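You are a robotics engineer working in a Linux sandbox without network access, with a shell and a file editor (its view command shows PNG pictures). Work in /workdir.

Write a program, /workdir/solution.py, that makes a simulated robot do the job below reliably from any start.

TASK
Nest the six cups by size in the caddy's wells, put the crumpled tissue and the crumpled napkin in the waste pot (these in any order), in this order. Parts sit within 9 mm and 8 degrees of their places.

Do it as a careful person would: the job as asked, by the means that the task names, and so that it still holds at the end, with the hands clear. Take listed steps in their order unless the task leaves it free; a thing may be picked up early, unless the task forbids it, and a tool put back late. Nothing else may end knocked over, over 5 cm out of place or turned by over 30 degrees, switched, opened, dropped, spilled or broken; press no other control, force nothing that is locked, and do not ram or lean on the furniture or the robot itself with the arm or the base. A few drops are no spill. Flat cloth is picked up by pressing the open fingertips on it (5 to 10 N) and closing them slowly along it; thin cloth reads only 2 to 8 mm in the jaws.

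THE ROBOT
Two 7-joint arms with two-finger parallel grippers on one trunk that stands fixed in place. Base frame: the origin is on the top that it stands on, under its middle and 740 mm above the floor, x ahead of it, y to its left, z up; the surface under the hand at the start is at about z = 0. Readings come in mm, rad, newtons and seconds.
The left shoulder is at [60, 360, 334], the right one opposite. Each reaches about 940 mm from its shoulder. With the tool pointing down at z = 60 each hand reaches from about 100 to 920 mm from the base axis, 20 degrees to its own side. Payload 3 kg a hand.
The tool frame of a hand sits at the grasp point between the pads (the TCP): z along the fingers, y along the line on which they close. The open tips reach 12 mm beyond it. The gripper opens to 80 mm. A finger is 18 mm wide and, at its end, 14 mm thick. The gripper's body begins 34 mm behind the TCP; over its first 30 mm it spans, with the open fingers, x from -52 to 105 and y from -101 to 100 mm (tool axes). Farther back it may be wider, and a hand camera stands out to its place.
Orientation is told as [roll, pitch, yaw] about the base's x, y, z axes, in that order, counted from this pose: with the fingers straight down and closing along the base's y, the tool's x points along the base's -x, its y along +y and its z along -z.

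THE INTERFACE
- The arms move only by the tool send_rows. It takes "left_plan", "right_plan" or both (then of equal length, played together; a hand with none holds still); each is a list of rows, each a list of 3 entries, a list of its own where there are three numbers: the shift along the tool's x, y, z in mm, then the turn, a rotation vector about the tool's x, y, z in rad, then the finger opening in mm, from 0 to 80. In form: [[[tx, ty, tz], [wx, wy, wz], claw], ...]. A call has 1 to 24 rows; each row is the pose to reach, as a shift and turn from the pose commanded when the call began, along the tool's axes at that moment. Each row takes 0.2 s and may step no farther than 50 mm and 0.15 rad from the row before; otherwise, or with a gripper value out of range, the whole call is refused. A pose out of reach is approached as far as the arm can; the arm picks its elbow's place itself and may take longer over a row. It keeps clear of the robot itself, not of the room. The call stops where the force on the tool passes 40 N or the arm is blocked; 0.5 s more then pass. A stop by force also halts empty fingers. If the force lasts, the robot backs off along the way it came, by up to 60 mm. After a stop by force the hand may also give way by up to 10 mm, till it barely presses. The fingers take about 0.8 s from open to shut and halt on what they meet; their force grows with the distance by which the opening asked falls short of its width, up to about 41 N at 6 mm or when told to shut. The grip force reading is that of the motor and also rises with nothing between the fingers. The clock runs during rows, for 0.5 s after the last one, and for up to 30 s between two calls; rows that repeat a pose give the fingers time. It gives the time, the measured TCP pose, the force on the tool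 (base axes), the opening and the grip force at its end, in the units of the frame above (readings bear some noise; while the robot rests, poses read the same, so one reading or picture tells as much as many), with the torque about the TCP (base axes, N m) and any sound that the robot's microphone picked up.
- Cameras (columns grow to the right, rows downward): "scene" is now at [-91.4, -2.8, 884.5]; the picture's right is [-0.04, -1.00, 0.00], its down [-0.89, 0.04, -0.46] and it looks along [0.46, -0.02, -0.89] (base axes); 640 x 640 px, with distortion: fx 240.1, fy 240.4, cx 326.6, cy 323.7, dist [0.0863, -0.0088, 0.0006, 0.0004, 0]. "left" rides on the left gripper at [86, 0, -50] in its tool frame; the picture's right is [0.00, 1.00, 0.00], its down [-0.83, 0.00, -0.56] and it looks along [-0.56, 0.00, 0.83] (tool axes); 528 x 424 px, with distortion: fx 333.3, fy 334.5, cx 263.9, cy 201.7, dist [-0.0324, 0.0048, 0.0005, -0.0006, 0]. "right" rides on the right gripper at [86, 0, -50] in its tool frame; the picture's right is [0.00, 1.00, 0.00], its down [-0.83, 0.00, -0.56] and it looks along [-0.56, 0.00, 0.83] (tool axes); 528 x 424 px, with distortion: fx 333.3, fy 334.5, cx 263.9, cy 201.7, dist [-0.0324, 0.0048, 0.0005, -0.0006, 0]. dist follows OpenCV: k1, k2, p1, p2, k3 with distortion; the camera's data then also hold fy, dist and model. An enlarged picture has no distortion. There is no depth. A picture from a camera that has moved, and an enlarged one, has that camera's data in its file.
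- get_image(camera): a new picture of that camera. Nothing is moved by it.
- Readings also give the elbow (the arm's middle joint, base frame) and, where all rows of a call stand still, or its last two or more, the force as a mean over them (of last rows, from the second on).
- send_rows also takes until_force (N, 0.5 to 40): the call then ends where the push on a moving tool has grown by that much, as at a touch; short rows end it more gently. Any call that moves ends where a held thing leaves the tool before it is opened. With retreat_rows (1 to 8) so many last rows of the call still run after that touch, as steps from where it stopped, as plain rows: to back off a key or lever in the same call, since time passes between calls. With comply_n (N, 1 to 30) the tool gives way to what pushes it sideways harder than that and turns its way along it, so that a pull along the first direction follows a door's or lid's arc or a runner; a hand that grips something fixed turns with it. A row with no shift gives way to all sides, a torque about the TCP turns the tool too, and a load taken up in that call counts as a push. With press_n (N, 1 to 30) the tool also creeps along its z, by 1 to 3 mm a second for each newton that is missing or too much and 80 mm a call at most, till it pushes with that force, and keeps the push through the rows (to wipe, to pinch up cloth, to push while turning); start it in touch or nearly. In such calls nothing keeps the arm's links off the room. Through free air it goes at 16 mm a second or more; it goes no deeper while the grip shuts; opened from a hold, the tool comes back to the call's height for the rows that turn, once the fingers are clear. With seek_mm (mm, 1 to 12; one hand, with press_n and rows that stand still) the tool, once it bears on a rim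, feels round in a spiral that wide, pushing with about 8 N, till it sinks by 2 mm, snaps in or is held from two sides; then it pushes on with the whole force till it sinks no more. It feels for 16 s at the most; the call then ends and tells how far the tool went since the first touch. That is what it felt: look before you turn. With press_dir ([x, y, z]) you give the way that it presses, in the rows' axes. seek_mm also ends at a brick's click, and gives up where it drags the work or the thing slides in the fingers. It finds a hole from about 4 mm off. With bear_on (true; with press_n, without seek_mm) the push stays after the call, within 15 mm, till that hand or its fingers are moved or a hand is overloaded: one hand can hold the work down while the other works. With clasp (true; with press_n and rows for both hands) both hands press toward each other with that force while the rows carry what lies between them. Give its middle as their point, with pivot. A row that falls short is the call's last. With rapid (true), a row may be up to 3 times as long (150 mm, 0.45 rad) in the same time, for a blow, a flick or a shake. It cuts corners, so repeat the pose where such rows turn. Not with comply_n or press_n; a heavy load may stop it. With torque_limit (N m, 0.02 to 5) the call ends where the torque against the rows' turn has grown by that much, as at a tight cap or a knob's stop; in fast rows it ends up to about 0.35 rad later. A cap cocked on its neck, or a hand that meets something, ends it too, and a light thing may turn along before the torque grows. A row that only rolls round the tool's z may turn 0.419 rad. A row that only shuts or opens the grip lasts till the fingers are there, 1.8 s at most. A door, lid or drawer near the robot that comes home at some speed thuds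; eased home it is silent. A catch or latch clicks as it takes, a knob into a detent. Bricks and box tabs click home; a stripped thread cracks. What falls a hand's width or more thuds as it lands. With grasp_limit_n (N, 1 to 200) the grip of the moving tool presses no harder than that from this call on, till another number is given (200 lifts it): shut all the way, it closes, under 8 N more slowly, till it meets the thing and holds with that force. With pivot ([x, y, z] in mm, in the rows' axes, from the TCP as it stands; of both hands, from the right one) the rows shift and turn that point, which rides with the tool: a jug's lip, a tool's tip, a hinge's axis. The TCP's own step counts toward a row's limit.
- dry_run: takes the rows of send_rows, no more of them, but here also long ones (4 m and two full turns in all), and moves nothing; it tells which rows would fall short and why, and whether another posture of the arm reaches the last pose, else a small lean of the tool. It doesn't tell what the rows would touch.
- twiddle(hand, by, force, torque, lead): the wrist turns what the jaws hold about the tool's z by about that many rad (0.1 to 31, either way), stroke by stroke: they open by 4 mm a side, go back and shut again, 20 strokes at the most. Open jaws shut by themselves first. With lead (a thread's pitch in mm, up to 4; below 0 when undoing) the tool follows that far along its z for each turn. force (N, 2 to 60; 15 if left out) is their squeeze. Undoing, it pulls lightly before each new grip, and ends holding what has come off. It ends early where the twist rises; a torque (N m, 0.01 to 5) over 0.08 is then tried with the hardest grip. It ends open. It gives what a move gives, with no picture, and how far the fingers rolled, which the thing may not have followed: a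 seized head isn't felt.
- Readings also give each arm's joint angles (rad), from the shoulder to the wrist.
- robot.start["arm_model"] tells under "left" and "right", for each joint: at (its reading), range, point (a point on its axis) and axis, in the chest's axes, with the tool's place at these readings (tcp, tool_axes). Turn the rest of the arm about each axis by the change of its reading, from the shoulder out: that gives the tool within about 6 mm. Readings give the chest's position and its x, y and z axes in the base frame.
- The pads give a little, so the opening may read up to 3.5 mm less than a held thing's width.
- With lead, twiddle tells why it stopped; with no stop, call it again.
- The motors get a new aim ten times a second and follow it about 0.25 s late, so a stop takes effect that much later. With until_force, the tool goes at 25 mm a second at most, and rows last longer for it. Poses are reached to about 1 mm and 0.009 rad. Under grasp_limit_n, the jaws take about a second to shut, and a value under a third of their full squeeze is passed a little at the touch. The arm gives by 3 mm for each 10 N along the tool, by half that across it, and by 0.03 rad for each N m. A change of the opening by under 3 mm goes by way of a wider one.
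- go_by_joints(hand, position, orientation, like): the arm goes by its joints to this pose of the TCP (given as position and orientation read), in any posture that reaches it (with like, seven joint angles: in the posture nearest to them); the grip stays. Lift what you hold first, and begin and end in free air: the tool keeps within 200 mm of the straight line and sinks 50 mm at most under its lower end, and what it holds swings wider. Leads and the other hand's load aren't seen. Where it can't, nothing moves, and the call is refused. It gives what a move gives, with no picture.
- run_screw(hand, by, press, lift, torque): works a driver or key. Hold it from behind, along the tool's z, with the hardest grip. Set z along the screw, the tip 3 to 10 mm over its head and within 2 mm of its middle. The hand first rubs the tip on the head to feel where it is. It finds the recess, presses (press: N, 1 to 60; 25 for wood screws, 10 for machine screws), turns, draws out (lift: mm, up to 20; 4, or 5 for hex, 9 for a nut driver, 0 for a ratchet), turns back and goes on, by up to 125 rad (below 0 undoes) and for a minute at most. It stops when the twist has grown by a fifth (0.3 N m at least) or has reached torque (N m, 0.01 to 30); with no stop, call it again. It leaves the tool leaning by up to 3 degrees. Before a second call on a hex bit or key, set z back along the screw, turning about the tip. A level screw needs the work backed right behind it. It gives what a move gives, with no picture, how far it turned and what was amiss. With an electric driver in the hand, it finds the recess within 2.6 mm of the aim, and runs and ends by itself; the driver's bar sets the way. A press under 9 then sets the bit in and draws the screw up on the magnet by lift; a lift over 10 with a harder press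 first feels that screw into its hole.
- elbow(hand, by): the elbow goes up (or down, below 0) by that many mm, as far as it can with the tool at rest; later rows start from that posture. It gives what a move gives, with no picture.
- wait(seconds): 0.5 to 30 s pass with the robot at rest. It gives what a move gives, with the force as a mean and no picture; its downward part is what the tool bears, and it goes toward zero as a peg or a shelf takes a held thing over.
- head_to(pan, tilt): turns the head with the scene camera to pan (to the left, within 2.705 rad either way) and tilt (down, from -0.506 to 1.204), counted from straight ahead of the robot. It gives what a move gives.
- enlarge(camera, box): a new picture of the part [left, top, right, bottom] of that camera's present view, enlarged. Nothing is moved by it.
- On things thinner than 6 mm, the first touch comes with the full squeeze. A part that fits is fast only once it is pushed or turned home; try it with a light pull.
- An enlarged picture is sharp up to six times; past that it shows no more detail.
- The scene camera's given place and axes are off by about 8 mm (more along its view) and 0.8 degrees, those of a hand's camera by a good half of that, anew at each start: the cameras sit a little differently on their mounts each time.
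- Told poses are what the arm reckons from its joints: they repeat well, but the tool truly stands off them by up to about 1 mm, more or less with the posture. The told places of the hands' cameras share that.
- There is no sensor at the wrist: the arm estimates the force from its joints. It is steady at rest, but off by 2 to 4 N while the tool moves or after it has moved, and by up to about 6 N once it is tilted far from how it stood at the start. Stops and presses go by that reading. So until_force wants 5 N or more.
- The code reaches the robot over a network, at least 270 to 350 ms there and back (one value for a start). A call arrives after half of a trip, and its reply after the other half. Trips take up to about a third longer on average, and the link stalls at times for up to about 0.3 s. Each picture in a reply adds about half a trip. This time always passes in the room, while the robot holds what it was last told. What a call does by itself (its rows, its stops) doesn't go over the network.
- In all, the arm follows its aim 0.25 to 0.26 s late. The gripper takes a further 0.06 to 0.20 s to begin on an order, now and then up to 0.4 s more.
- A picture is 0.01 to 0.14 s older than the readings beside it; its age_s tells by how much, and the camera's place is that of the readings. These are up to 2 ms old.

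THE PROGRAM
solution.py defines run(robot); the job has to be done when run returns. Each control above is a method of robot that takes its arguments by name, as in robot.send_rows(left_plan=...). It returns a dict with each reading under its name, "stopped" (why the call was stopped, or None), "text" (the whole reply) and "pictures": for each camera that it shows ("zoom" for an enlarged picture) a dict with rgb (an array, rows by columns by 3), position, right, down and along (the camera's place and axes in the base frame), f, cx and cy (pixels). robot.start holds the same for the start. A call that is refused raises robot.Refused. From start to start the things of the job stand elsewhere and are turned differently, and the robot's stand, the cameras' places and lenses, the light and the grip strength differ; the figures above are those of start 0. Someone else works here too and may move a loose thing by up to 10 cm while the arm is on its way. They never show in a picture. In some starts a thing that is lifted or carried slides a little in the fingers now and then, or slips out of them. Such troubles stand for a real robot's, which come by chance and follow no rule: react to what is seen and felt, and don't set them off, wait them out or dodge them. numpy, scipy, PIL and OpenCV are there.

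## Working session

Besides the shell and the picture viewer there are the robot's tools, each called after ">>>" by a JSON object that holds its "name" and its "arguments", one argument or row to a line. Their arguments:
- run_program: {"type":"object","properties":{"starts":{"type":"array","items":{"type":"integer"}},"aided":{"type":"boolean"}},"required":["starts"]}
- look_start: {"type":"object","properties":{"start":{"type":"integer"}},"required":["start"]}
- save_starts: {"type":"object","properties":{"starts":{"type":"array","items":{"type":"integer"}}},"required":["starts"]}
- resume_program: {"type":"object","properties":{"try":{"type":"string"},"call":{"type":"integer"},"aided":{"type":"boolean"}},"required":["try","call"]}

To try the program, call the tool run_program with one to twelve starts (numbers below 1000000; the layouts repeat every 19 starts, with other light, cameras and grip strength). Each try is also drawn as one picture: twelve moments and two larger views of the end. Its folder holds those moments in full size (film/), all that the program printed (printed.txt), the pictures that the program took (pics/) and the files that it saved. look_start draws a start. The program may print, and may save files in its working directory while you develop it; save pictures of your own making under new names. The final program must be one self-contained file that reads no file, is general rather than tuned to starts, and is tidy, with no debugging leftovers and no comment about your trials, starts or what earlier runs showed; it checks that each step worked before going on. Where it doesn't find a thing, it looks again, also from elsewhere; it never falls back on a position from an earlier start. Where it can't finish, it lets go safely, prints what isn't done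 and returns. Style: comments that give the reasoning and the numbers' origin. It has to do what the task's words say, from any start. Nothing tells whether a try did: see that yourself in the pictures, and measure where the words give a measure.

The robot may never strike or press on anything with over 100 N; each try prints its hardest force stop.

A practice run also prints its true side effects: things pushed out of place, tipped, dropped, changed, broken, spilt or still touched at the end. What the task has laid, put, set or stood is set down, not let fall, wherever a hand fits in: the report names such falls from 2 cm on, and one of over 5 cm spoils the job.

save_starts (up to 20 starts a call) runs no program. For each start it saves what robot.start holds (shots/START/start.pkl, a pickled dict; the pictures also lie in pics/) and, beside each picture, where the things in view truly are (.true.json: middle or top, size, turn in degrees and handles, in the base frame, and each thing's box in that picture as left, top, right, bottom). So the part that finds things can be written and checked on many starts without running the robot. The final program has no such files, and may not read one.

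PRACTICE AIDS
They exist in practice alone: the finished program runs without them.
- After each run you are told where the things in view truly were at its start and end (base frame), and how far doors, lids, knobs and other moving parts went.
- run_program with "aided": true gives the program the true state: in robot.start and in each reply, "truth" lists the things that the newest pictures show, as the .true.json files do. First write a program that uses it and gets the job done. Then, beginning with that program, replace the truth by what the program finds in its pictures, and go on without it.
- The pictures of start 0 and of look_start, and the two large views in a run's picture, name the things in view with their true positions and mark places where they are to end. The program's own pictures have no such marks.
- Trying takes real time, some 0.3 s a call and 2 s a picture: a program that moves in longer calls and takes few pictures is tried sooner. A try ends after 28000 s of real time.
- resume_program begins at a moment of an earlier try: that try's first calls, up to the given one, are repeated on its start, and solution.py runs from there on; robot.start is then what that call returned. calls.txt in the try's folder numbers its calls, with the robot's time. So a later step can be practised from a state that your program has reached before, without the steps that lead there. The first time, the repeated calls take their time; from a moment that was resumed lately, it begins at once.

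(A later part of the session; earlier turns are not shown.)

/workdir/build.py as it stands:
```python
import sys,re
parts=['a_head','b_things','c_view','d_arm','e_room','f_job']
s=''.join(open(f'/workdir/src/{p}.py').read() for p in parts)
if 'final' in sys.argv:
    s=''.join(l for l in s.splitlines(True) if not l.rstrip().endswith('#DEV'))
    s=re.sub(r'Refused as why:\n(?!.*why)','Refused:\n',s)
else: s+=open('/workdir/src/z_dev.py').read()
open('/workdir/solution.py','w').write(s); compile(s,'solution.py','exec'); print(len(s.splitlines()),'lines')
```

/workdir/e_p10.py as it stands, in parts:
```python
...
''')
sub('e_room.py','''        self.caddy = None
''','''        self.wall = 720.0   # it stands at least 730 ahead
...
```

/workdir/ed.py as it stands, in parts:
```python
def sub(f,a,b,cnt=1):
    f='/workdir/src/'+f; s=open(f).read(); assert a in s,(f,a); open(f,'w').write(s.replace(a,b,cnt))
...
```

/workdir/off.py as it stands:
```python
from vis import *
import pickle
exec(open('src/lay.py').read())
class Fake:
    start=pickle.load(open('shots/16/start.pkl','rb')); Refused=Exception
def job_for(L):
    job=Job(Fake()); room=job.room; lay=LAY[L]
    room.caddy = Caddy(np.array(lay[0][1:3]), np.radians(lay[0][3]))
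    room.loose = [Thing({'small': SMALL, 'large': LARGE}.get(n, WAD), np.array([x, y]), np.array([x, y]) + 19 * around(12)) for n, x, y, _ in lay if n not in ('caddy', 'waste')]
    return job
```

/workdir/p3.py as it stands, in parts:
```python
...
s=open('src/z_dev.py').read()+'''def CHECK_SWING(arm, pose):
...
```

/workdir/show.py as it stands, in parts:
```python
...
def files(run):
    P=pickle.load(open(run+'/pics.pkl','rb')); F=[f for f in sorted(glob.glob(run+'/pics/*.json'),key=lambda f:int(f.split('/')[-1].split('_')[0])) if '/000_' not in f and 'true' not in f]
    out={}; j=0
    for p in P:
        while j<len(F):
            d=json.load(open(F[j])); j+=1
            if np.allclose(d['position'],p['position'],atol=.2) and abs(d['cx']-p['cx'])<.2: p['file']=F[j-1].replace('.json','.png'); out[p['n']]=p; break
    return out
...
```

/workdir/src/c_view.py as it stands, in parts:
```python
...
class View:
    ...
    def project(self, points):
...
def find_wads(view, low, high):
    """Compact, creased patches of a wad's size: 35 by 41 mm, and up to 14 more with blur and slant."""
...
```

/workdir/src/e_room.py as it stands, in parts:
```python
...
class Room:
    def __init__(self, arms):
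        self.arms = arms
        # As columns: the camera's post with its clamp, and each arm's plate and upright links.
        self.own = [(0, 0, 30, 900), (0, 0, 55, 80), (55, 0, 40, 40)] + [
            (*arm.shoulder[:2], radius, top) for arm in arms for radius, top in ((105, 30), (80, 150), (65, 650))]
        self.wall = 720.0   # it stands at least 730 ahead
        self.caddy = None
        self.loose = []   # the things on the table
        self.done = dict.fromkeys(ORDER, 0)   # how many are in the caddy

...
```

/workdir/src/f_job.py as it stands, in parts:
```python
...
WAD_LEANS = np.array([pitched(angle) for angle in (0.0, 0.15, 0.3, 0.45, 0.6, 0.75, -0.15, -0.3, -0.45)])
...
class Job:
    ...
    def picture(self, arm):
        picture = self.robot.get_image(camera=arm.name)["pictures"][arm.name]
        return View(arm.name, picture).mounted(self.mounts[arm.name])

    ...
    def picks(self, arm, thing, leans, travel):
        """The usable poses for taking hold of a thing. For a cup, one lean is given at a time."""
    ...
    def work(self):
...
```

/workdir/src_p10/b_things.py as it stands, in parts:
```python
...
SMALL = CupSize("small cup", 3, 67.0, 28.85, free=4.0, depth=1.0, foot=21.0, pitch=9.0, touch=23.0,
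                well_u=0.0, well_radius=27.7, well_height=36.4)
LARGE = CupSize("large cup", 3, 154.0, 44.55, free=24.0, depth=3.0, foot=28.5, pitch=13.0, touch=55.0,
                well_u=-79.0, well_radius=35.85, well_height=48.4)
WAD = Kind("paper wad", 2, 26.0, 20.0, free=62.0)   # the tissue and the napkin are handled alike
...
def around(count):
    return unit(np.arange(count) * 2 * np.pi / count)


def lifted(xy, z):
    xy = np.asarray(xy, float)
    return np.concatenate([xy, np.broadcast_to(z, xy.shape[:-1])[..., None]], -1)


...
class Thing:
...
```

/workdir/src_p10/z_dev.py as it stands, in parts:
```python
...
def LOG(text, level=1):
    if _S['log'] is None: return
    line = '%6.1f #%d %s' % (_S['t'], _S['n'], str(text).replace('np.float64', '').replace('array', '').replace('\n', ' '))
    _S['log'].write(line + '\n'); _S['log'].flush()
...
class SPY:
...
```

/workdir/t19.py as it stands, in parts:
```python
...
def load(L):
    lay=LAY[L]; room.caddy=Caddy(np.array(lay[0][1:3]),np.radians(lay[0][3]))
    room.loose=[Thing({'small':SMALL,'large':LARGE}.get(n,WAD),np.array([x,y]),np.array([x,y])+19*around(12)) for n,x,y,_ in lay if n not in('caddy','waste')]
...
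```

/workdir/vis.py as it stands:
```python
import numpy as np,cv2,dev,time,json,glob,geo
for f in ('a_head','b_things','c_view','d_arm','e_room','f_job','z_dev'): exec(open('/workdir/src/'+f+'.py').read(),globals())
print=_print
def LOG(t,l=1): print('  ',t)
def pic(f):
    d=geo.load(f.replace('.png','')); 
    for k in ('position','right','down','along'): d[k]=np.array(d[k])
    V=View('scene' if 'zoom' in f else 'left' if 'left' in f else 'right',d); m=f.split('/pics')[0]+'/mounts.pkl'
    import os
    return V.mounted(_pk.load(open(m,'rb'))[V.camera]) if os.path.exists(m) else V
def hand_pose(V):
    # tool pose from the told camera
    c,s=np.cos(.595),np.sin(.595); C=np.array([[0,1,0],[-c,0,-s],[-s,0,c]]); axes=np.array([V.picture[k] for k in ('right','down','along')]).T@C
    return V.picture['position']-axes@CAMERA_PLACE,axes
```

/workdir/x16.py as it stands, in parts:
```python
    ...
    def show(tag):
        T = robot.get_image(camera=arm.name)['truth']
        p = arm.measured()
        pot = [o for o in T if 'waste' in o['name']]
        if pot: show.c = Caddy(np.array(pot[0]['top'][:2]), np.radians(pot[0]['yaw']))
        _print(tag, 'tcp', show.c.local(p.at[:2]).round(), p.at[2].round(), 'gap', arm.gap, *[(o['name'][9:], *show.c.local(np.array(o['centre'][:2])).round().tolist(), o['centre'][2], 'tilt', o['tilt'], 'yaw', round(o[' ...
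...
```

>>> {"name": "run_program", "arguments": {
  "starts": [1522,2524,3532,4533,5534,6535,7536,8538,9541,10543,11549,12553]
}}

```text
start 1522: the program ran to its end; ended at 706 s after 345 calls; force stops 0; side effects: none; picture: runs/068_start1522/film.png
truly, at the start (base frame, mm): cup caddy middle [314.0, -122.0, 35.0], turned -94.0 degrees; small used cup middle [191.0, -242.0, 34.0], turned -31.0 degrees; small used cup middle [532.0, -53.0, 34.0], turned 80.0 degrees; small used cup middle [442.0, -85.0, 34.0], turned -173.0 degrees; large used cup middle [208.0, 155.0, 78.0], turned 44.0 degrees; large used cup middle [475.0, 122.0, 78.0], turned 106.0 degrees; large used cup middle [488.0, -292.0, 78.0], turned 83.0 degrees; crumpled tissue middle [352.0, -359.0, 14.0], turned -58.0 degrees; waste pot top [308.0, -203.0, 14.0], turned -94.0 degrees; crumpled napkin middle [387.0, 287.0, 12.0], turned -100.0 degrees
truly, at the end (base frame, mm): cup caddy middle [314.0, -122.0, 35.0], turned -94.0 degrees; small used cup middle [314.0, -120.0, 67.0], turned -104.0 degrees; small used cup middle [314.0, -120.0, 57.0], turned 78.0 degrees; small used cup middle [314.0, -120.0, 48.0], turned -174.0 degrees; large used cup middle [319.0, -42.0, 121.0], turned 14.0 degrees; large used cup middle [319.0, -42.0, 107.0], turned 105.0 degrees; large used cup middle [319.0, -42.0, 92.0], turned 82.0 degrees; crumpled tissue middle [307.0, -182.0, 34.0], turned 59.0 degrees; waste pot top [308.0, -203.0, 14.0], turned -94.0 degrees; crumpled napkin middle [306.0, -214.0, 26.0], turned -149.0 degrees
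The job is done.

start 2524: the program ran to its end; ended at 691 s after 382 calls; force stops 0; side effects: none; picture: runs/068_start2524/film.png
truly, at the start (base frame, mm): cup caddy middle [329.0, -171.0, 35.0], turned 27.0 degrees; small used cup middle [223.0, -368.0, 34.0], turned -145.0 degrees; small used cup middle [549.0, -47.0, 34.0], turned -104.0 degrees; small used cup middle [555.0, -155.0, 34.0], turned 136.0 degrees; large used cup middle [316.0, 115.0, 78.0], turned 143.0 degrees; large used cup middle [463.0, 85.0, 78.0], turned -92.0 degrees; large used cup middle [464.0, -359.0, 78.0], turned 18.0 degrees; crumpled tissue middle [342.0, -318.0, 14.0], turned 76.0 degrees; waste pot top [402.0, -135.0, 14.0], turned 27.0 degrees; crumpled napkin middle [278.0, 326.0, 12.0], turned 128.0 degrees
truly, at the end (base frame, mm): cup caddy middle [329.0, -171.0, 35.0], turned 27.0 degrees; small used cup middle [330.0, -170.0, 69.0], turned -147.0 degrees; small used cup middle [330.0, -170.0, 48.0], turned -95.0 degrees; small used cup middle [330.0, -170.0, 58.0], turned 137.0 degrees; large used cup middle [260.0, -207.0, 92.0], turned 144.0 degrees; large used cup middle [260.0, -207.0, 105.0], turned -90.0 degrees; large used cup middle [260.0, -207.0, 118.0], turned 18.0 degrees; crumpled tissue middle [389.0, -151.0, 29.0], turned 105.0 degrees; waste pot top [402.0, -135.0, 14.0], turned 27.0 degrees; crumpled napkin middle [417.0, -127.0, 26.0], turned 167.0 degrees
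Setback: the fingers don't get down into the small cup.
The job is done.

start 3532: the program ran to its end; ended at 663 s after 340 calls; force stops 0; side effects: none; picture: runs/068_start3532/film.png
truly, at the start (base frame, mm): cup caddy middle [250.0, -13.0, 35.0], turned -90.0 degrees; small used cup middle [264.0, -269.0, 34.0], turned -131.0 degrees; small used cup middle [389.0, 78.0, 34.0], turned 80.0 degrees; small used cup middle [426.0, -93.0, 34.0], turned -105.0 degrees; large used cup middle [143.0, 216.0, 78.0], turned -38.0 degrees; large used cup middle [280.0, 220.0, 78.0], turned -88.0 degrees; large used cup middle [390.0, -243.0, 78.0], turned 144.0 degrees; crumpled tissue middle [404.0, -361.0, 14.0], turned 156.0 degrees; waste pot top [250.0, -94.0, 14.0], turned -90.0 degrees; crumpled napkin middle [457.0, 344.0, 12.0], turned -39.0 degrees
truly, at the end (base frame, mm): cup caddy middle [250.0, -13.0, 35.0], turned -90.0 degrees; small used cup middle [248.0, -13.0, 69.0], turned 153.0 degrees; small used cup middle [248.0, -13.0, 48.0], turned 79.0 degrees; small used cup middle [248.0, -13.0, 58.0], turned -104.0 degrees; large used cup middle [251.0, 65.0, 123.0], turned -41.0 degrees; large used cup middle [251.0, 65.0, 108.0], turned -92.0 degrees; large used cup middle [251.0, 65.0, 92.0], turned 133.0 degrees; crumpled tissue middle [244.0, -74.0, 33.0], turned -102.0 degrees; waste pot top [250.0, -94.0, 14.0], turned -90.0 degrees; crumpled napkin middle [250.0, -107.0, 26.0], turned -83.0 degrees
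The job is done.

start 4533: the program ran to its end; ended at 622 s after 305 calls; force stops 0; side effects: none; picture: runs/068_start4533/film.png
truly, at the start (base frame, mm): cup caddy middle [293.0, 50.0, 35.0], turned -93.0 degrees; small used cup middle [151.0, -154.0, 34.0], turned 28.0 degrees; small used cup middle [477.0, 50.0, 34.0], turned 132.0 degrees; small used cup middle [495.0, -171.0, 34.0], turned 106.0 degrees; large used cup middle [355.0, 306.0, 78.0], turned -111.0 degrees; large used cup middle [579.0, 200.0, 78.0], turned -122.0 degrees; large used cup middle [384.0, -171.0, 78.0], turned 95.0 degrees; crumpled tissue middle [435.0, -354.0, 14.0], turned 149.0 degrees; waste pot top [289.0, -31.0, 14.0], turned -93.0 degrees; crumpled napkin middle [344.0, 429.0, 12.0], turned -90.0 degrees
truly, at the end (base frame, mm): cup caddy middle [293.0, 50.0, 35.0], turned -93.0 degrees; small used cup middle [292.0, 51.0, 59.0], turned -40.0 degrees; small used cup middle [292.0, 51.0, 48.0], turned 126.0 degrees; small used cup middle [292.0, 51.0, 68.0], turned 104.0 degrees; large used cup middle [297.0, 129.0, 123.0], turned 159.0 degrees; large used cup middle [297.0, 129.0, 105.0], turned -122.0 degrees; large used cup middle [297.0, 129.0, 92.0], turned 95.0 degrees; crumpled tissue middle [280.0, -17.0, 32.0], turned -117.0 degrees; waste pot top [289.0, -31.0, 14.0], turned -93.0 degrees; crumpled napkin middle [289.0, -50.0, 26.0], turned 128.0 degrees
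Setback: the small cup is no longer where it was.
The job is done.

start 5534: the program ran to its end; ended at 1866 s after 973 calls; force stops 0; side effects: wad was dropped, not set down; picture: runs/068_start5534/film.png
truly, at the start (base frame, mm): cup caddy middle [186.0, -82.0, 35.0], turned -176.0 degrees; small used cup middle [110.0, -220.0, 34.0], turned 123.0 degrees; small used cup middle [388.0, -30.0, 34.0], turned -132.0 degrees; small used cup middle [459.0, -134.0, 34.0], turned 111.0 degrees; large used cup middle [294.0, 131.0, 78.0], turned -64.0 degrees; large used cup middle [484.0, 158.0, 78.0], turned 151.0 degrees; large used cup middle [354.0, -257.0, 78.0], turned 164.0 degrees; crumpled tissue middle [210.0, -266.0, 14.0], turned 164.0 degrees; waste pot top [105.0, -87.0, 14.0], turned -176.0 degrees; crumpled napkin middle [215.0, 268.0, 12.0], turned 54.0 degrees
truly, at the end (base frame, mm): cup caddy middle [186.0, -82.0, 35.0], turned -176.0 degrees; small used cup middle [185.0, -83.0, 68.0], turned -28.0 degrees; small used cup middle [185.0, -83.0, 48.0], turned -130.0 degrees; small used cup middle [185.0, -83.0, 59.0], turned 116.0 degrees; large used cup middle [264.0, -77.0, 117.0], turned -64.0 degrees; large used cup middle [264.0, -77.0, 92.0], turned 148.0 degrees; large used cup middle [264.0, -77.0, 105.0], turned 166.0 degrees; crumpled tissue middle [89.0, -90.0, 28.0], turned 4.0 degrees; waste pot top [105.0, -87.0, 14.0], turned -176.0 degrees; crumpled napkin middle [98.0, 6.0, 12.0], turned 87.0 degrees
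Setback: the small cup is no longer where it was.
Setback: the left arm stopped short (stopped in row 15 (left hand): the held thing left the tool; the commanded pose is now the measured one).
Setback: no further paper wad is to be seen.
Setback: no further paper wad is to be seen.
Setback: no further paper wad is to be seen.
Setback: no further paper wad is to be seen.
Setback: no further paper wad is to be seen.
Setback: no further paper wad is to be seen.
Setback: no further paper wad is to be seen.
Not done: only 1 of the 2 paper wads are in the caddy.
The job could not be finished and checked.

start 6535: the program ran to its end; ended at 599 s after 292 calls; force stops 0; side effects: none; picture: runs/068_start6535/film.png
truly, at the start (base frame, mm): cup caddy middle [338.0, -95.0, 35.0], turned -92.0 degrees; small used cup middle [212.0, -207.0, 34.0], turned 157.0 degrees; small used cup middle [475.0, -57.0, 34.0], turned 112.0 degrees; small used cup middle [496.0, -241.0, 34.0], turned 142.0 degrees; large used cup middle [317.0, 146.0, 78.0], turned -74.0 degrees; large used cup middle [631.0, -39.0, 78.0], turned 22.0 degrees; large used cup middle [481.0, -393.0, 78.0], turned -49.0 degrees; crumpled tissue middle [316.0, -350.0, 14.0], turned 171.0 degrees; waste pot top [336.0, -176.0, 14.0], turned -92.0 degrees; crumpled napkin middle [276.0, 315.0, 12.0], turned 140.0 degrees
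truly, at the end (base frame, mm): cup caddy middle [338.0, -95.0, 35.0], turned -92.0 degrees; small used cup middle [339.0, -93.0, 69.0], turned 158.0 degrees; small used cup middle [339.0, -93.0, 48.0], turned 109.0 degrees; small used cup middle [339.0, -93.0, 58.0], turned 144.0 degrees; large used cup middle [340.0, -16.0, 107.0], turned -66.0 degrees; large used cup middle [340.0, -16.0, 119.0], turned 7.0 degrees; large used cup middle [340.0, -16.0, 92.0], turned -53.0 degrees; crumpled tissue middle [339.0, -157.0, 34.0], turned 90.0 degrees; waste pot top [336.0, -176.0, 14.0], turned -92.0 degrees; crumpled napkin middle [336.0, -193.0, 26.0], turned 48.0 degrees
The job is done.

start 7536: the program ran to its end; ended at 689 s after 396 calls; force stops 0; side effects: none; picture: runs/068_start7536/film.png
truly, at the start (base frame, mm): cup caddy middle [260.0, -37.0, 35.0], turned 42.0 degrees; small used cup middle [182.0, -237.0, 34.0], turned 68.0 degrees; small used cup middle [600.0, 14.0, 34.0], turned 149.0 degrees; small used cup middle [478.0, 11.0, 34.0], turned -113.0 degrees; large used cup middle [195.0, 250.0, 78.0], turned 151.0 degrees; large used cup middle [346.0, 178.0, 78.0], turned -163.0 degrees; large used cup middle [363.0, -316.0, 78.0], turned 149.0 degrees; crumpled tissue middle [232.0, -329.0, 14.0], turned -153.0 degrees; waste pot top [319.0, 17.0, 14.0], turned 42.0 degrees; crumpled napkin middle [426.0, 335.0, 12.0], turned -103.0 degrees
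truly, at the end (base frame, mm): cup caddy middle [260.0, -37.0, 35.0], turned 42.0 degrees; small used cup middle [260.0, -36.0, 71.0], turned 71.0 degrees; small used cup middle [260.0, -36.0, 60.0], turned 149.0 degrees; small used cup middle [260.0, -36.0, 48.0], turned -111.0 degrees; large used cup middle [201.0, -91.0, 121.0], turned 179.0 degrees; large used cup middle [201.0, -91.0, 92.0], turned 157.0 degrees; large used cup middle [201.0, -91.0, 104.0], turned -167.0 degrees; crumpled tissue middle [311.0, 0.0, 34.0], turned -155.0 degrees; waste pot top [319.0, 17.0, 14.0], turned 42.0 degrees; crumpled napkin middle [331.0, 29.0, 26.0], turned -125.0 degrees
The job is done.

start 8538: the program ran to its end; ended at 685 s after 350 calls; force stops 0; side effects: none; picture: runs/068_start8538/film.png
truly, at the start (base frame, mm): cup caddy middle [283.0, 4.0, 35.0], turned -94.0 degrees; small used cup middle [164.0, -144.0, 34.0], turned -69.0 degrees; small used cup middle [427.0, -52.0, 34.0], turned -99.0 degrees; small used cup middle [531.0, -14.0, 34.0], turned -152.0 degrees; large used cup middle [198.0, 239.0, 78.0], turned -61.0 degrees; large used cup middle [631.0, 148.0, 78.0], turned -40.0 degrees; large used cup middle [434.0, -255.0, 78.0], turned -18.0 degrees; crumpled tissue middle [287.0, -258.0, 14.0], turned -148.0 degrees; waste pot top [277.0, -76.0, 14.0], turned -94.0 degrees; crumpled napkin middle [509.0, 236.0, 12.0], turned 122.0 degrees
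truly, at the end (base frame, mm): cup caddy middle [283.0, 4.0, 35.0], turned -94.0 degrees; small used cup middle [282.0, 6.0, 69.0], turned -143.0 degrees; small used cup middle [282.0, 6.0, 48.0], turned -96.0 degrees; small used cup middle [282.0, 6.0, 57.0], turned -150.0 degrees; large used cup middle [289.0, 83.0, 119.0], turned -62.0 degrees; large used cup middle [289.0, 83.0, 106.0], turned -26.0 degrees; large used cup middle [289.0, 83.0, 92.0], turned -22.0 degrees; crumpled tissue middle [269.0, -60.0, 31.0], turned -125.0 degrees; waste pot top [277.0, -76.0, 14.0], turned -94.0 degrees; crumpled napkin middle [278.0, -93.0, 26.0], turned 36.0 degrees
Setback: the small cup is no longer where it was.
The job is done.

start 9541: the program ran to its end; ended at 617 s after 309 calls; force stops 0; side effects: none; picture: runs/068_start9541/film.png
truly, at the start (base frame, mm): cup caddy middle [278.0, -61.0, 35.0], turned -103.0 degrees; small used cup middle [356.0, -318.0, 34.0], turned 103.0 degrees; small used cup middle [419.0, -112.0, 34.0], turned 69.0 degrees; small used cup middle [525.0, -75.0, 34.0], turned -83.0 degrees; large used cup middle [130.0, 159.0, 78.0], turned -41.0 degrees; large used cup middle [473.0, 105.0, 78.0], turned -110.0 degrees; large used cup middle [502.0, -288.0, 78.0], turned -4.0 degrees; crumpled tissue middle [263.0, -433.0, 14.0], turned 112.0 degrees; waste pot top [260.0, -140.0, 14.0], turned -103.0 degrees; crumpled napkin middle [401.0, 309.0, 12.0], turned 35.0 degrees
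truly, at the end (base frame, mm): cup caddy middle [278.0, -61.0, 35.0], turned -103.0 degrees; small used cup middle [277.0, -60.0, 71.0], turned 118.0 degrees; small used cup middle [277.0, -60.0, 59.0], turned 72.0 degrees; small used cup middle [277.0, -60.0, 48.0], turned -86.0 degrees; large used cup middle [295.0, 16.0, 118.0], turned -56.0 degrees; large used cup middle [295.0, 16.0, 105.0], turned -110.0 degrees; large used cup middle [295.0, 16.0, 92.0], turned -3.0 degrees; crumpled tissue middle [264.0, -122.0, 51.0], turned -129.0 degrees; waste pot top [260.0, -140.0, 14.0], turned -103.0 degrees; crumpled napkin middle [259.0, -149.0, 26.0], turned -98.0 degrees
Setback: the small cup is no longer where it was.
The job is done.

start 10543: the program ran to its end; ended at 768 s after 394 calls; force stops 0; side effects: none; picture: runs/068_start10543/film.png
truly, at the start (base frame, mm): cup caddy middle [250.0, -13.0, 35.0], turned -90.0 degrees; small used cup middle [264.0, -269.0, 34.0], turned -131.0 degrees; small used cup middle [389.0, 79.0, 34.0], turned 80.0 degrees; small used cup middle [426.0, -93.0, 34.0], turned -105.0 degrees; large used cup middle [143.0, 216.0, 78.0], turned -37.0 degrees; large used cup middle [280.0, 220.0, 78.0], turned -88.0 degrees; large used cup middle [390.0, -243.0, 78.0], turned 144.0 degrees; crumpled tissue middle [405.0, -361.0, 14.0], turned 156.0 degrees; waste pot top [250.0, -94.0, 14.0], turned -90.0 degrees; crumpled napkin middle [457.0, 345.0, 12.0], turned -39.0 degrees
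truly, at the end (base frame, mm): cup caddy middle [250.0, -13.0, 35.0], turned -90.0 degrees; small used cup middle [251.0, -13.0, 69.0], turned 155.0 degrees; small used cup middle [251.0, -13.0, 48.0], turned 78.0 degrees; small used cup middle [251.0, -13.0, 58.0], turned -103.0 degrees; large used cup middle [251.0, 66.0, 121.0], turned -39.0 degrees; large used cup middle [251.0, 66.0, 105.0], turned -88.0 degrees; large used cup middle [251.0, 66.0, 92.0], turned 146.0 degrees; crumpled tissue middle [248.0, -72.0, 34.0], turned -95.0 degrees; waste pot top [250.0, -94.0, 14.0], turned -90.0 degrees; crumpled napkin middle [248.0, -103.0, 26.0], turned -82.0 degrees
Setback: the small cup is no longer where it was.
Setback: the large cup doesn't go into its place.
The job is done.

start 11549: the program ran to its end; ended at 690 s after 354 calls; force stops 0; side effects: none; picture: runs/068_start11549/film.png
truly, at the start (base frame, mm): cup caddy middle [329.0, -171.0, 35.0], turned 27.0 degrees; small used cup middle [223.0, -368.0, 34.0], turned -145.0 degrees; small used cup middle [549.0, -47.0, 34.0], turned -104.0 degrees; small used cup middle [555.0, -155.0, 34.0], turned 136.0 degrees; large used cup middle [316.0, 115.0, 78.0], turned 143.0 degrees; large used cup middle [463.0, 85.0, 78.0], turned -92.0 degrees; large used cup middle [464.0, -359.0, 78.0], turned 18.0 degrees; crumpled tissue middle [342.0, -318.0, 14.0], turned 76.0 degrees; waste pot top [402.0, -135.0, 14.0], turned 27.0 degrees; crumpled napkin middle [278.0, 326.0, 12.0], turned 128.0 degrees
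truly, at the end (base frame, mm): cup caddy middle [329.0, -171.0, 35.0], turned 27.0 degrees; small used cup middle [331.0, -170.0, 68.0], turned -145.0 degrees; small used cup middle [331.0, -170.0, 57.0], turned -59.0 degrees; small used cup middle [331.0, -170.0, 48.0], turned 140.0 degrees; large used cup middle [259.0, -207.0, 105.0], turned 144.0 degrees; large used cup middle [259.0, -207.0, 92.0], turned -90.0 degrees; large used cup middle [259.0, -207.0, 118.0], turned 18.0 degrees; crumpled tissue middle [419.0, -125.0, 28.0], turned 118.0 degrees; waste pot top [402.0, -135.0, 14.0], turned 27.0 degrees; crumpled napkin middle [389.0, -139.0, 29.0], turned 171.0 degrees
Setback: the small cup is no longer where it was.
The job is done.

start 12553: the program ran to its end; ended at 606 s after 301 calls; force stops 0; side effects: none; picture: runs/068_start12553/film.png
truly, at the start (base frame, mm): cup caddy middle [269.0, 72.0, 35.0], turned -82.0 degrees; small used cup middle [296.0, -134.0, 34.0], turned -157.0 degrees; small used cup middle [582.0, 77.0, 34.0], turned -138.0 degrees; small used cup middle [467.0, -5.0, 34.0], turned -154.0 degrees; large used cup middle [217.0, 298.0, 78.0], turned -127.0 degrees; large used cup middle [517.0, 225.0, 78.0], turned 176.0 degrees; large used cup middle [506.0, -152.0, 78.0], turned -30.0 degrees; crumpled tissue middle [302.0, -294.0, 14.0], turned 112.0 degrees; waste pot top [280.0, -8.0, 14.0], turned -82.0 degrees; crumpled napkin middle [387.0, 411.0, 12.0], turned -141.0 degrees
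truly, at the end (base frame, mm): cup caddy middle [269.0, 72.0, 35.0], turned -82.0 degrees; small used cup middle [269.0, 71.0, 66.0], turned -156.0 degrees; small used cup middle [269.0, 71.0, 48.0], turned -138.0 degrees; small used cup middle [269.0, 71.0, 57.0], turned -156.0 degrees; large used cup middle [258.0, 151.0, 120.0], turned -141.0 degrees; large used cup middle [258.0, 151.0, 105.0], turned 116.0 degrees; large used cup middle [258.0, 151.0, 92.0], turned -29.0 degrees; crumpled tissue middle [273.0, 12.0, 35.0], turned 59.0 degrees; waste pot top [280.0, -8.0, 14.0], turned -82.0 degrees; crumpled napkin middle [283.0, -19.0, 26.0], turned 108.0 degrees
The job is done.
```

```bash
cd /workdir; grep -v "score\|contrast\|dry left\|dry right\|hold slid" runs/068_start5534/log.txt | sed -n '/plan .*paper wad/,$p' | cut -c1-190 | head -34; echo; grep -B9 -A3 "move setback" runs/068_start2524/log.txt | grep -v "dry\|score"| cut -c1-190; echo;  grep -B9 -A8 "move setback: the large" runs/068_start10543/log.txt | grep -v "dry\|score\|contrast"| cut -c1-190
```

```text
 564.3 #288 plan left paper wad at [214. 266.] cost 27.9 pick yaw -0.00 lean 0.60 room 23 place yaw 0.07 lean [-0. -0.] z 48 room 11 refusals 3 spot None
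 569.1 #290 seen paper wad [214.5 266. ] err None
 569.1 #293 plan left paper wad at [214. 266.] cost 26.6 pick yaw -0.79 lean 0.60 room 23 place yaw 0.07 lean [-0. -0.] z 48 room 11 refusals 2 spot None
 576.2 #296 seen paper wad [214.5 267.5] err None
 582.7 #301 wad gap 38.0 alike 0.91 
 590.3 #303 STOP send_rows stopped in row 15 (left hand): the held thing left the tool; the commanded pose is now the measured one
 590.3 #303 TEXT time_s: 590.3 left_position: [109.9, -32.4, 249.9] left_orientation: [0.009, 0.101, -0.07] left_force: [1.7, 0.5, 4.7] left_moment: [-0.08, 0.06, -0.01] left_finger_gap: 15.
 590.3 #303 short left goal [ 90.8 -89.1 250. ] now [109.9 -32.4 249.9]: stopped in row 15 (left hand): the held thing left the tool; the commanded pose is now the measured one
 590.3 #303 move setback: the left arm stopped short (stopped in row 15 (left hand): the held thing left the tool; the commanded pose is now the measured one)
 592.8 #305 plan left paper wad at [214. 268.] cost 3.4 pick yaw -0.07 lean 0.10 room 107 place yaw 0.79 lean [0.  0.3] z 17 room 39 refusals 0 spot [440.   0.]
 596.5 #306 Setback: the left arm stopped short (stopped in row 15 (left hand): the held thing left the tool; the commanded pose is now the measured one).
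 611.0 #313 searching
 615.6 #316 searching
 620.2 #319 searching
 625.1 #322 searching
 631.3 #325 searching
 642.7 #330 searching
 647.3 #333 searching
 651.9 #336 searching
 657.0 #339 searching
 663.2 #342 searching
 674.4 #347 searching
 678.8 #350 searching
 683.4 #353 searching
 688.3 #356 searching
 694.5 #359 searching
 704.5 #364 searching
 709.3 #367 searching
 714.0 #370 searching
 719.5 #373 searching
 725.8 #376 searching
 733.3 #378 survey caddy [187. -82.] -176 err None p[ 209 -264]
 737.7 #381 plan right paper wad at [ 209. -264.] cost 29.1 pick yaw -0.26 lean 0.60 room 12 place yaw 3.21 lean [0.  0.2] z 53 room 13 refusals 1 spot None
 742.1 #383 seen paper wad [ 210. -267.] err None

 222.1 #128 plan right small cup at [ 223. -369.] cost 8.8 pick yaw -0.26 lean 0.55 room 47 place yaw -0.26 lean [0.   0.55] z 67 room 48 refusals 0 spot [520. -80.]
 235.3 #130 ring again ((0.62), (28.1)) of 0.72
 235.3 #130 seen small cup [ 225.3 -368.1] err None
 240.0 #133 ring again ((0.26), (29.4)) of 0.38
 240.0 #133 seen small cup [ 224.4 -366.2] err None
 242.7 #135 short right goal [ 224.4 -366.2   67. ] now [ 224.8 -367.5  106.8]: None
 242.7 #135 move setback: the fingers don't get down into the small cup
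 243.8 #136 Setback: the fingers don't get down into the small cup.
 253.4 #141 survey caddy [ 329. -172.] 27 err None l[313 115] l[461  85] l[ 464 -359] s[ 224 -366] p[ 342 -317] p[274 323]

 314.6 #154 hold slid 0.5 gap 53.6
 320.9 #157 hold slid 0.0 gap 53.6
 320.9 #157 mouth (([250.2,  67.3]), ([-2.4,  1.6]), (0.0), (0.6))
 323.8 #159 hold slid 0.5 gap 53.6
 323.8 #159 mouth (([250.3,  67.2]), ([ 0.1, -0.1]), (0.5), (0.48))
 327.7 #161 short right goal [250.2  67.3 165.4] now [250.8  67.5 190.7]: stopped in row 3 (right hand): the force on the tool changed by as much as was asked; the commanded pose now lies on
 327.7 #161 seated short 25.3 force [-1.   0.3 -1.2]
 327.7 #161 move setback: the large cup doesn't go into its place
 330.0 #163 plan right large cup at [ 387. -242.] cost 4.4 pick yaw 0.52 lean 0.15 room 205 place yaw 0.52 lean [0.   0.15] z 152 room 125 refusals 0 spot [440.   0.]
 339.0 #167 short right goal [440.    0.  151.5] now [4.397e+02 1.000e-01 1.522e+02]: stopped in row 4 (right hand): the force on the tool changed by as much as was asked; the commanded pose
 340.6 #168 Setback: the large cup doesn't go into its place.
 358.3 #176 stack off [-0.5 -0.5] rim over [21.3 12.3  3.3]
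 358.3 #176 recount small cup 3
 372.8 #182 recount large cup 0
```

```bash
cd /workdir; grep -l "left the tool" runs/0[3-6]*/log.txt | tr '\n' ' '; cat > t49.py <<'E'
from vis import *
import vis, show, sys
vis.LOG=lambda t,l=1: None
P=show.files('runs/068_start5534'); ims=[]
for n,p in P.items():
    if 306<=n<=378:
        V=pic(p['file']); px=V.project(np.array([98.,6,12]))
        h,w=V.light.shape
        if 20<px[0]<w-20 and 20<px[1]<h-20:
            ws=[(x.at.round().tolist(),np.ptp(x.outline,axis=0).tolist()) for x in find_wads(V,np.array([60.,-40]),np.array([140.,40]))]
            print(n,p['file'].split('/')[-1],px.round(),ws)
            im=np.pad(V.picture['rgb'],((100,100),(100,100),(0,0)))[int(px[1]):int(px[1])+200,int(px[0]):int(px[0])+200]
            ims.append(cv2.resize(im,(300,300)))
ims=ims[:8]+[np.zeros((300,300,3),np.uint8)]*(8-len(ims[:8]))
cv2.imwrite('m.png',np.vstack([np.hstack(ims[:4]),np.hstack(ims[4:])])[...,::-1])
E
python3 t49.py
```

```text
runs/036_start202/log.txt runs/037_start202/log.txt runs/042_start202/log.txt runs/043_start203/log.txt runs/044_start203/log.txt runs/045_start203/log.txt runs/046_start221/log.txt runs/050_start221/log.txt runs/052_start17/log.txt runs/053_start224/log.txt runs/068_start5534/log.txt 310 355_zoom.png [ 37. 518.] [([105.0, 3.0], [28.0, 42.0])]
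319 364_left.png [143. 210.] []
336 382_right.png [395. 210.] []
353 400_left.png [109. 217.] []
370 418_right.png [433. 221.] []
```

View /workdir/m.png

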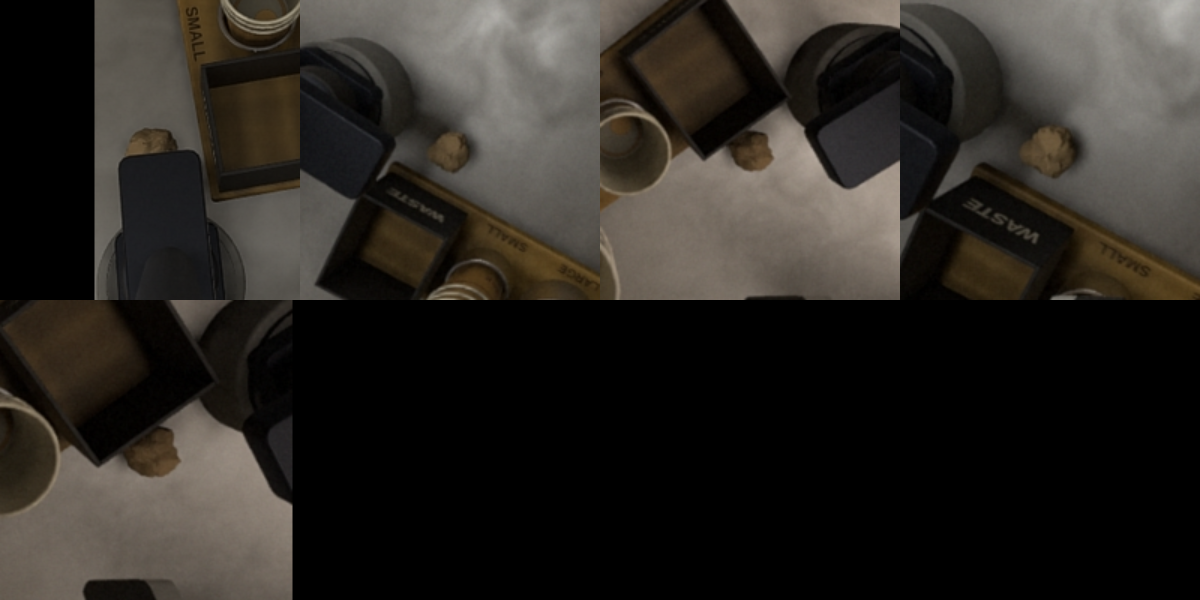

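```bash
cd /workdir; cat xb.sh; ls -t x*.py | head -3; cat $(ls -t x*.py | head -1); head -30 t35.py; sed -n 1,3p runs/068_start5534/calls.txt; grep -n "left the tool\|590\.\|596\." runs/068_start5534/calls.txt | cut -c1-140
```

```text
#!/bin/bash
python3 build.py; cat $1 >> solution.py
x16.py
x15b.py
x15.py
def run(robot):
    arm = min((Arm(robot, n) for n in SIDE), key=lambda a: a.reading("position")[2])
    arm.opening = 0.0
    arm.aim = arm.measured(0.0)
    def show(tag):
        T = robot.get_image(camera=arm.name)['truth']
        p = arm.measured()
        pot = [o for o in T if 'waste' in o['name']]
        if pot: show.c = Caddy(np.array(pot[0]['top'][:2]), np.radians(pot[0]['yaw']))
        _print(tag, 'tcp', show.c.local(p.at[:2]).round(), p.at[2].round(), 'gap', arm.gap, *[(o['name'][9:], *show.c.local(np.array(o['centre'][:2])).round().tolist(), o['centre'][2], 'tilt', o['tilt'], 'yaw', round(o['yaw'] - np.degrees(show.c.yaw)) % 180) for o in T if 'crumpled' in o['name'] and apart(o['centre'], p.at) < 70])
    show('held')
    arm.fingers(arm.gap + 4); show('+4')
    arm.rise(66); show('risen')
    arm.fingers(52.0); show('52')
from off import *
import time
import vis; vis.LOG=lambda t,l=1: None
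for L in range(19):
    job=job_for(L); room=job.room; job.first_miss=lambda plan: None; out=[]; t=time.time()
    for kind in ORDER:
        while room.done[kind]<kind.count:
            plan=job.plan(room.things(kind),job.arms)
            if plan is None:
                plan=job.make_way(room.things(kind))
                if plan is None: out.append('FAIL'); room.loose.remove(room.things(kind)[0]); room.done[kind]+=1; continue
                out.append('(way %s %.0f)'%(plan.thing.kind.name[0],plan.cost)); room.loose.remove(plan.thing); room.loose.append(replace(plan.thing,at=plan.spot,outline=plan.spot+19*around(12))); continue
            out.append('%s%s%.0f'%(plan.arm.name[0].upper(),kind.name[0],plan.cost)+(kind is WAD)*('[%.2f %.1f z%d t%d]'%(plan.pick.lean[1],plan.place.lean[1],plan.place.at[2],abs(wrap(plan.place.yaw-room.caddy.yaw))>1))); room.loose.remove(plan.thing); room.done[kind]+=1
    print(L,' '.join(out),'%.0fs'%(time.time()-t))
1 3.9 s send_rows
2 5.7 s go_by_joints
3 8.5 s send_rows
303:303 590.3 s send_rows
306:306 596.5 s send_rows
828:828 1590.0 s get_image
832:832 1596.4 s dry_run
```

```bash
cd /workdir; cat off.py; cat > t50.py <<'E'
from vis import *
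import vis, show, sys
vis.LOG=lambda t,l=1: None
P=show.files('runs/068_start5534'); ims=[]
for n in (319,336,353):
    V=pic(P[n]['file']); im=V.picture['rgb'].copy(); im=np.uint8(255*(im/255.)**0.6)
    for z,c in ((0,(255,0,0)),(40,(255,255,0)),(80,(0,255,0)),(120,(0,255,255))):
        for r in (55,):
            cv2.polylines(im,[V.project(lifted(r*around(40),z)).astype(np.int32)],True,c)
        cv2.polylines(im,[V.project(lifted(np.array([[0,-30],[80,-30],[80,30],[0,30.]]),z)).astype(np.int32)],True,c)
    ims.append(im)
cv2.imwrite('m.png',np.hstack(ims)[...,::-1])
E
python3 t50.py
```

```text
from vis import *
import pickle
exec(open('src/lay.py').read())
class Fake:
    start=pickle.load(open('shots/16/start.pkl','rb')); Refused=Exception
def job_for(L):
    job=Job(Fake()); room=job.room; lay=LAY[L]
    room.caddy = Caddy(np.array(lay[0][1:3]), np.radians(lay[0][3]))
    room.loose = [Thing({'small': SMALL, 'large': LARGE}.get(n, WAD), np.array([x, y]), np.array([x, y]) + 19 * around(12)) for n, x, y, _ in lay if n not in ('caddy', 'waste')]
    return job
```

View /workdir/m.png

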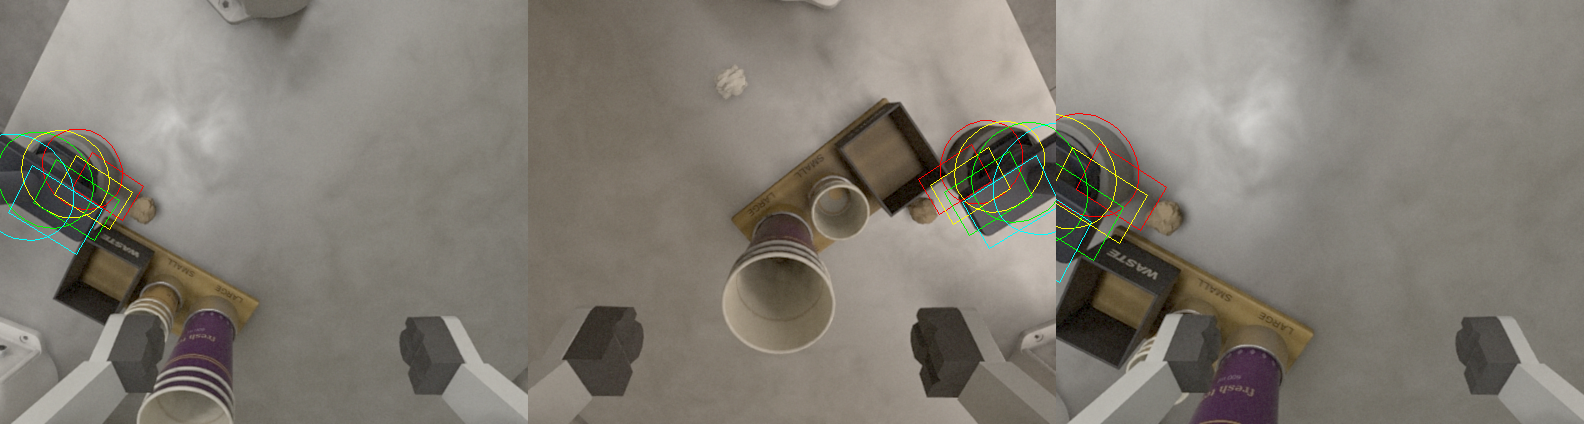

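```bash
cd /workdir; cat > e_p12.py <<'E'
from ed import *
sub('e_room.py',"(55, 0, 40, 40)","(45, 0, 32, 105)")
E
python3 e_p12.py; cat > t51.py <<'E'
from off import *
import vis; vis.LOG=lambda t,l=1: None
job=job_for(5); room=job.room; room.done[SMALL]=room.done[LARGE]=3
for at in ((98,6),(110,0),(120,10),(130,20),(100,30),(150,0),(200,0)):
    at=np.array(at,float); w=Thing(WAD,at,at+19*around(12)); room.loose=[w]
    for arm in job.arms:
        P=job.picks(arm,w,WAD_LEANS,250.)
        print(at,arm.name,len(P),[(round(p.yaw,2),p.lean[1],round(c,1)) for p,c in sorted(P.items(),key=lambda x:x[1])[:4]])
E
python3 t51.py | sed 's/np.float64//g'; python3 t35.py | cut -c1-150
```

```text
[98.  6.] left 13 [((-4.71), (0.45), (15.1)), ((-4.97), (0.3), (17.0)), ((-4.71), (0.3), (17.2)), ((-4.45), (0.3), (17.4))]
[98.  6.] right 18 [((1.57), (0.45), (10.6)), ((1.83), (0.45), (13.2)), ((1.31), (0.3), (13.4)), ((1.57), (0.6), (13.4))]
[110.   0.] left 7 [((-4.71), (0.45), (17.4)), ((-4.71), (0.3), (17.8)), ((-4.45), (0.45), (22.1)), ((-1.57), (-0.45), (22.7))]
[110.   0.] right 8 [((1.57), (0.45), (13.2)), ((1.57), (0.3), (14.9)), ((1.57), (0.6), (15.7)), ((1.83), (0.45), (16.3))]
[120.  10.] left 10 [((-4.71), (0.45), (15.0)), ((-4.71), (0.3), (16.3)), ((-1.83), (-0.3), (19.6)), ((-1.57), (-0.3), (20.2))]
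[120.  10.] right 17 [((1.57), (0.45), (10.5)), ((1.31), (0.45), (11.9)), ((1.31), (0.3), (12.5)), ((1.57), (0.6), (12.5))]
[130.  20.] left 12 [((-2.09), (-0.3), (14.5)), ((-1.83), (-0.3), (15.8)), ((-2.09), (-0.45), (16.3)), ((-1.57), (-0.3), (16.6))]
[130.  20.] right 21 [((1.31), (0.45), (7.8)), ((1.05), (0.45), (7.9)), ((1.31), (0.6), (9.7)), ((1.05), (0.6), (10.3))]
[100.  30.] left 31 [((-1.83), (-0.15), (13.4)), ((-1.57), (-0.15), (13.6)), ((-4.97), (0.3), (13.6)), ((-1.83), (-0.3), (13.9))]
[100.  30.] right 41 [((1.31), (0.45), (7.1)), ((1.57), (0.45), (8.8)), ((1.05), (0.45), (9.0)), ((1.31), (0.3), (9.2))]
[150.   0.] left 2 [((-1.57), (-0.45), (21.7)), ((-4.71), (0.6), (23.7))]
[150.   0.] right 3 [((1.57), (0.6), (16.8)), ((4.71), (-0.45), (19.7)), ((1.57), (0.75), (22.7))]
[200.   0.] left 2 [((-1.57), (-0.45), (16.4)), ((-4.71), (0.75), (25.3))]
[200.   0.] right 2 [((4.71), (-0.45), (15.4)), ((1.57), (0.75), (18.3))]
0 Rs0 Ls1 Ls3 Rl0 Ll1 Rl1 Lp9[0.30 0.2 z53 t0] Lp11[0.45 0.3 z57 t0] 5s
1 Ls1 Ls2 Ls17 Rl0 Ll1 Ll2 Lp9[0.45 0.2 z53 t0] Lp13[0.45 0.3 z57 t0] 5s
2 Ls1 Ls1 Ls17 Rl0 Ll0 Rl1 Lp7[0.15 0.2 z53 t0] Lp9[0.30 0.3 z57 t0] 5s
3 Ls1 Ls1 Ls1 Rl0 Ll0 Rl4 Lp7[0.15 0.2 z53 t0] Rp19[0.45 -0.2 z62 t1] 5s
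4 Rs1 Rs1 Ls2 Ll0 Rl1 Rl1 Lp11[0.45 0.2 z53 t0] Lp12[0.45 0.3 z57 t0] 5s
5 Ls1 Ls1 Ls36 Ll0 Ll1 Rl1 Lp22[0.45 0.2 z53 t0] Lp26[0.60 0.3 z57 t0] 5s
6 Rs0 Ls1 Ls2 Ll1 Ll1 Rl4 Rp7[0.15 0.2 z53 t0] Rp9[0.15 0.3 z57 t0] 6s
7 Rs0 Rs1 Ls1 Rl0 Ll6 Rl11 Lp7[0.15 0.2 z53 t0] Lp8[0.15 0.3 z57 t0] 5s
8 Ls1 Ls2 Ls3 Rl1 Ll2 Rl18 Lp7[0.30 0.2 z53 t0] Lp11[0.45 0.3 z57 t0] 4s
9 Ls0 Ls1 Ls5 Rl0 Rl1 Ll1 Lp7[0.30 0.2 z53 t0] Lp9[0.30 0.3 z57 t0] 5s
10 Rs1 Rs1 Ls2 Rl0 Ll1 Rl2 Lp7[0.15 0.2 z53 t0] Lp20[0.60 0.3 z57 t0] 5s
11 Ls1 Ls3 Ls5 Rl0 Ll1 Rl2 Lp8[0.30 0.2 z53 t0] Lp10[0.45 0.3 z57 t0] 5s
12 Ls1 Ls1 Ls19 Ll1 Rl2 Rl16 Lp8[0.15 0.2 z53 t0] Rp13[0.45 0.3 z57 t0] 5s
13 Rs1 Rs1 Ls1 Rl0 Rl2 Rl21 Lp7[0.15 0.2 z53 t0] Lp8[0.15 0.3 z57 t0] 4s
14 Ls1 Ls1 Ls24 Ll1 Ll1 Rl2 Lp7[0.30 0.2 z53 t0] Rp10[0.15 0.3 z57 t0] 5s
15 Rs1 Rs1 Ls2 Rl1 Ll2 Rl3 Lp8[0.45 0.2 z53 t0] Rp16[0.60 0.3 z57 t0] 5s
16 Ls1 Ls1 Ls26 Ll1 Ll1 Rl3 Rp9[0.30 0.2 z53 t0] Rp10[0.45 0.3 z57 t0] 5s
17 Ls0 Rs1 Ls7 Rl1 Rl1 Rl22 Lp7[0.15 0.2 z53 t0] Lp10[0.45 0.3 z57 t0] 4s
18 Rs1 Rs1 Ls3 Rl0 Rl1 Rl5 Lp9[0.30 0.2 z53 t0] Lp10[0.45 0.3 z57 t0] 4s
```

```bash
cd /workdir; python3 - <<'E'
import pickle,numpy as np
m=pickle.load(open('runs/068_start5534/mounts.pkl','rb'))
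open('x17.py','w').write('''
def run(robot):
    import pickle
    class R:
        def __init__(s, r): s.r, s.Refused = r, r.Refused; s.start = {**START, **{k: v for k, v in r.start.items() if k != 'pictures'}}
        def __getattr__(s, n): return getattr(s.r, n)
    START = {'pictures': {'scene': robot.get_image(camera='scene')['pictures']['scene']}}
    job = Job(SPY(R(robot)))
    job.mounts = {k: np.array(v) for k, v in %r.items()}
    job.calibrate = lambda: None
    job.room.done[SMALL] = job.room.done[LARGE] = 3
    for arm in job.arms: arm.opening = arm.gap
    job.work()
''' % {k:v.tolist() for k,v in m.items()})
E
./xb.sh x17.py
```

```text
1557 lines
```

>>> {"name": "resume_program", "arguments": {
  "try": "068_start5534",
  "call": 306
}}

```text
start 5534: the program ran to its end; ended at 1046 s after 382 calls; force stops 0; side effects: wad was dropped, not set down; picture: runs/069_start5534/film.png
truly, at the start (base frame, mm): cup caddy middle [186.0, -82.0, 35.0], turned -176.0 degrees; small used cup middle [110.0, -220.0, 34.0], turned 123.0 degrees; small used cup middle [388.0, -30.0, 34.0], turned -132.0 degrees; small used cup middle [459.0, -134.0, 34.0], turned 111.0 degrees; large used cup middle [294.0, 131.0, 78.0], turned -64.0 degrees; large used cup middle [484.0, 158.0, 78.0], turned 151.0 degrees; large used cup middle [354.0, -257.0, 78.0], turned 164.0 degrees; crumpled tissue middle [210.0, -266.0, 14.0], turned 164.0 degrees; waste pot top [105.0, -87.0, 14.0], turned -176.0 degrees; crumpled napkin middle [215.0, 268.0, 12.0], turned 54.0 degrees
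truly, at the end (base frame, mm): cup caddy middle [186.0, -82.0, 35.0], turned -176.0 degrees; small used cup middle [185.0, -83.0, 68.0], turned -28.0 degrees; small used cup middle [185.0, -83.0, 48.0], turned -130.0 degrees; small used cup middle [185.0, -83.0, 59.0], turned 116.0 degrees; large used cup middle [264.0, -77.0, 117.0], turned -64.0 degrees; large used cup middle [264.0, -77.0, 92.0], turned 148.0 degrees; large used cup middle [264.0, -77.0, 105.0], turned 166.0 degrees; crumpled tissue middle [89.0, -91.0, 29.0], turned 4.0 degrees; waste pot top [105.0, -87.0, 14.0], turned -176.0 degrees; crumpled napkin middle [98.0, 6.0, 12.0], turned 87.0 degrees
Setback: the right arm stopped short (out of reach).
Setback: the paper wad is no longer where it was.
Setback: the fingers don't get down beside the wad.
Setback: the paper wad is no longer where it was.
Setback: there is no room round the paper wad.
Setback: no arm has a clear way to a paper wad.
Setback: the paper wad is no longer where it was.
Not done: only 1 of the 2 paper wads are in the caddy.
The job could not be finished and checked.
```

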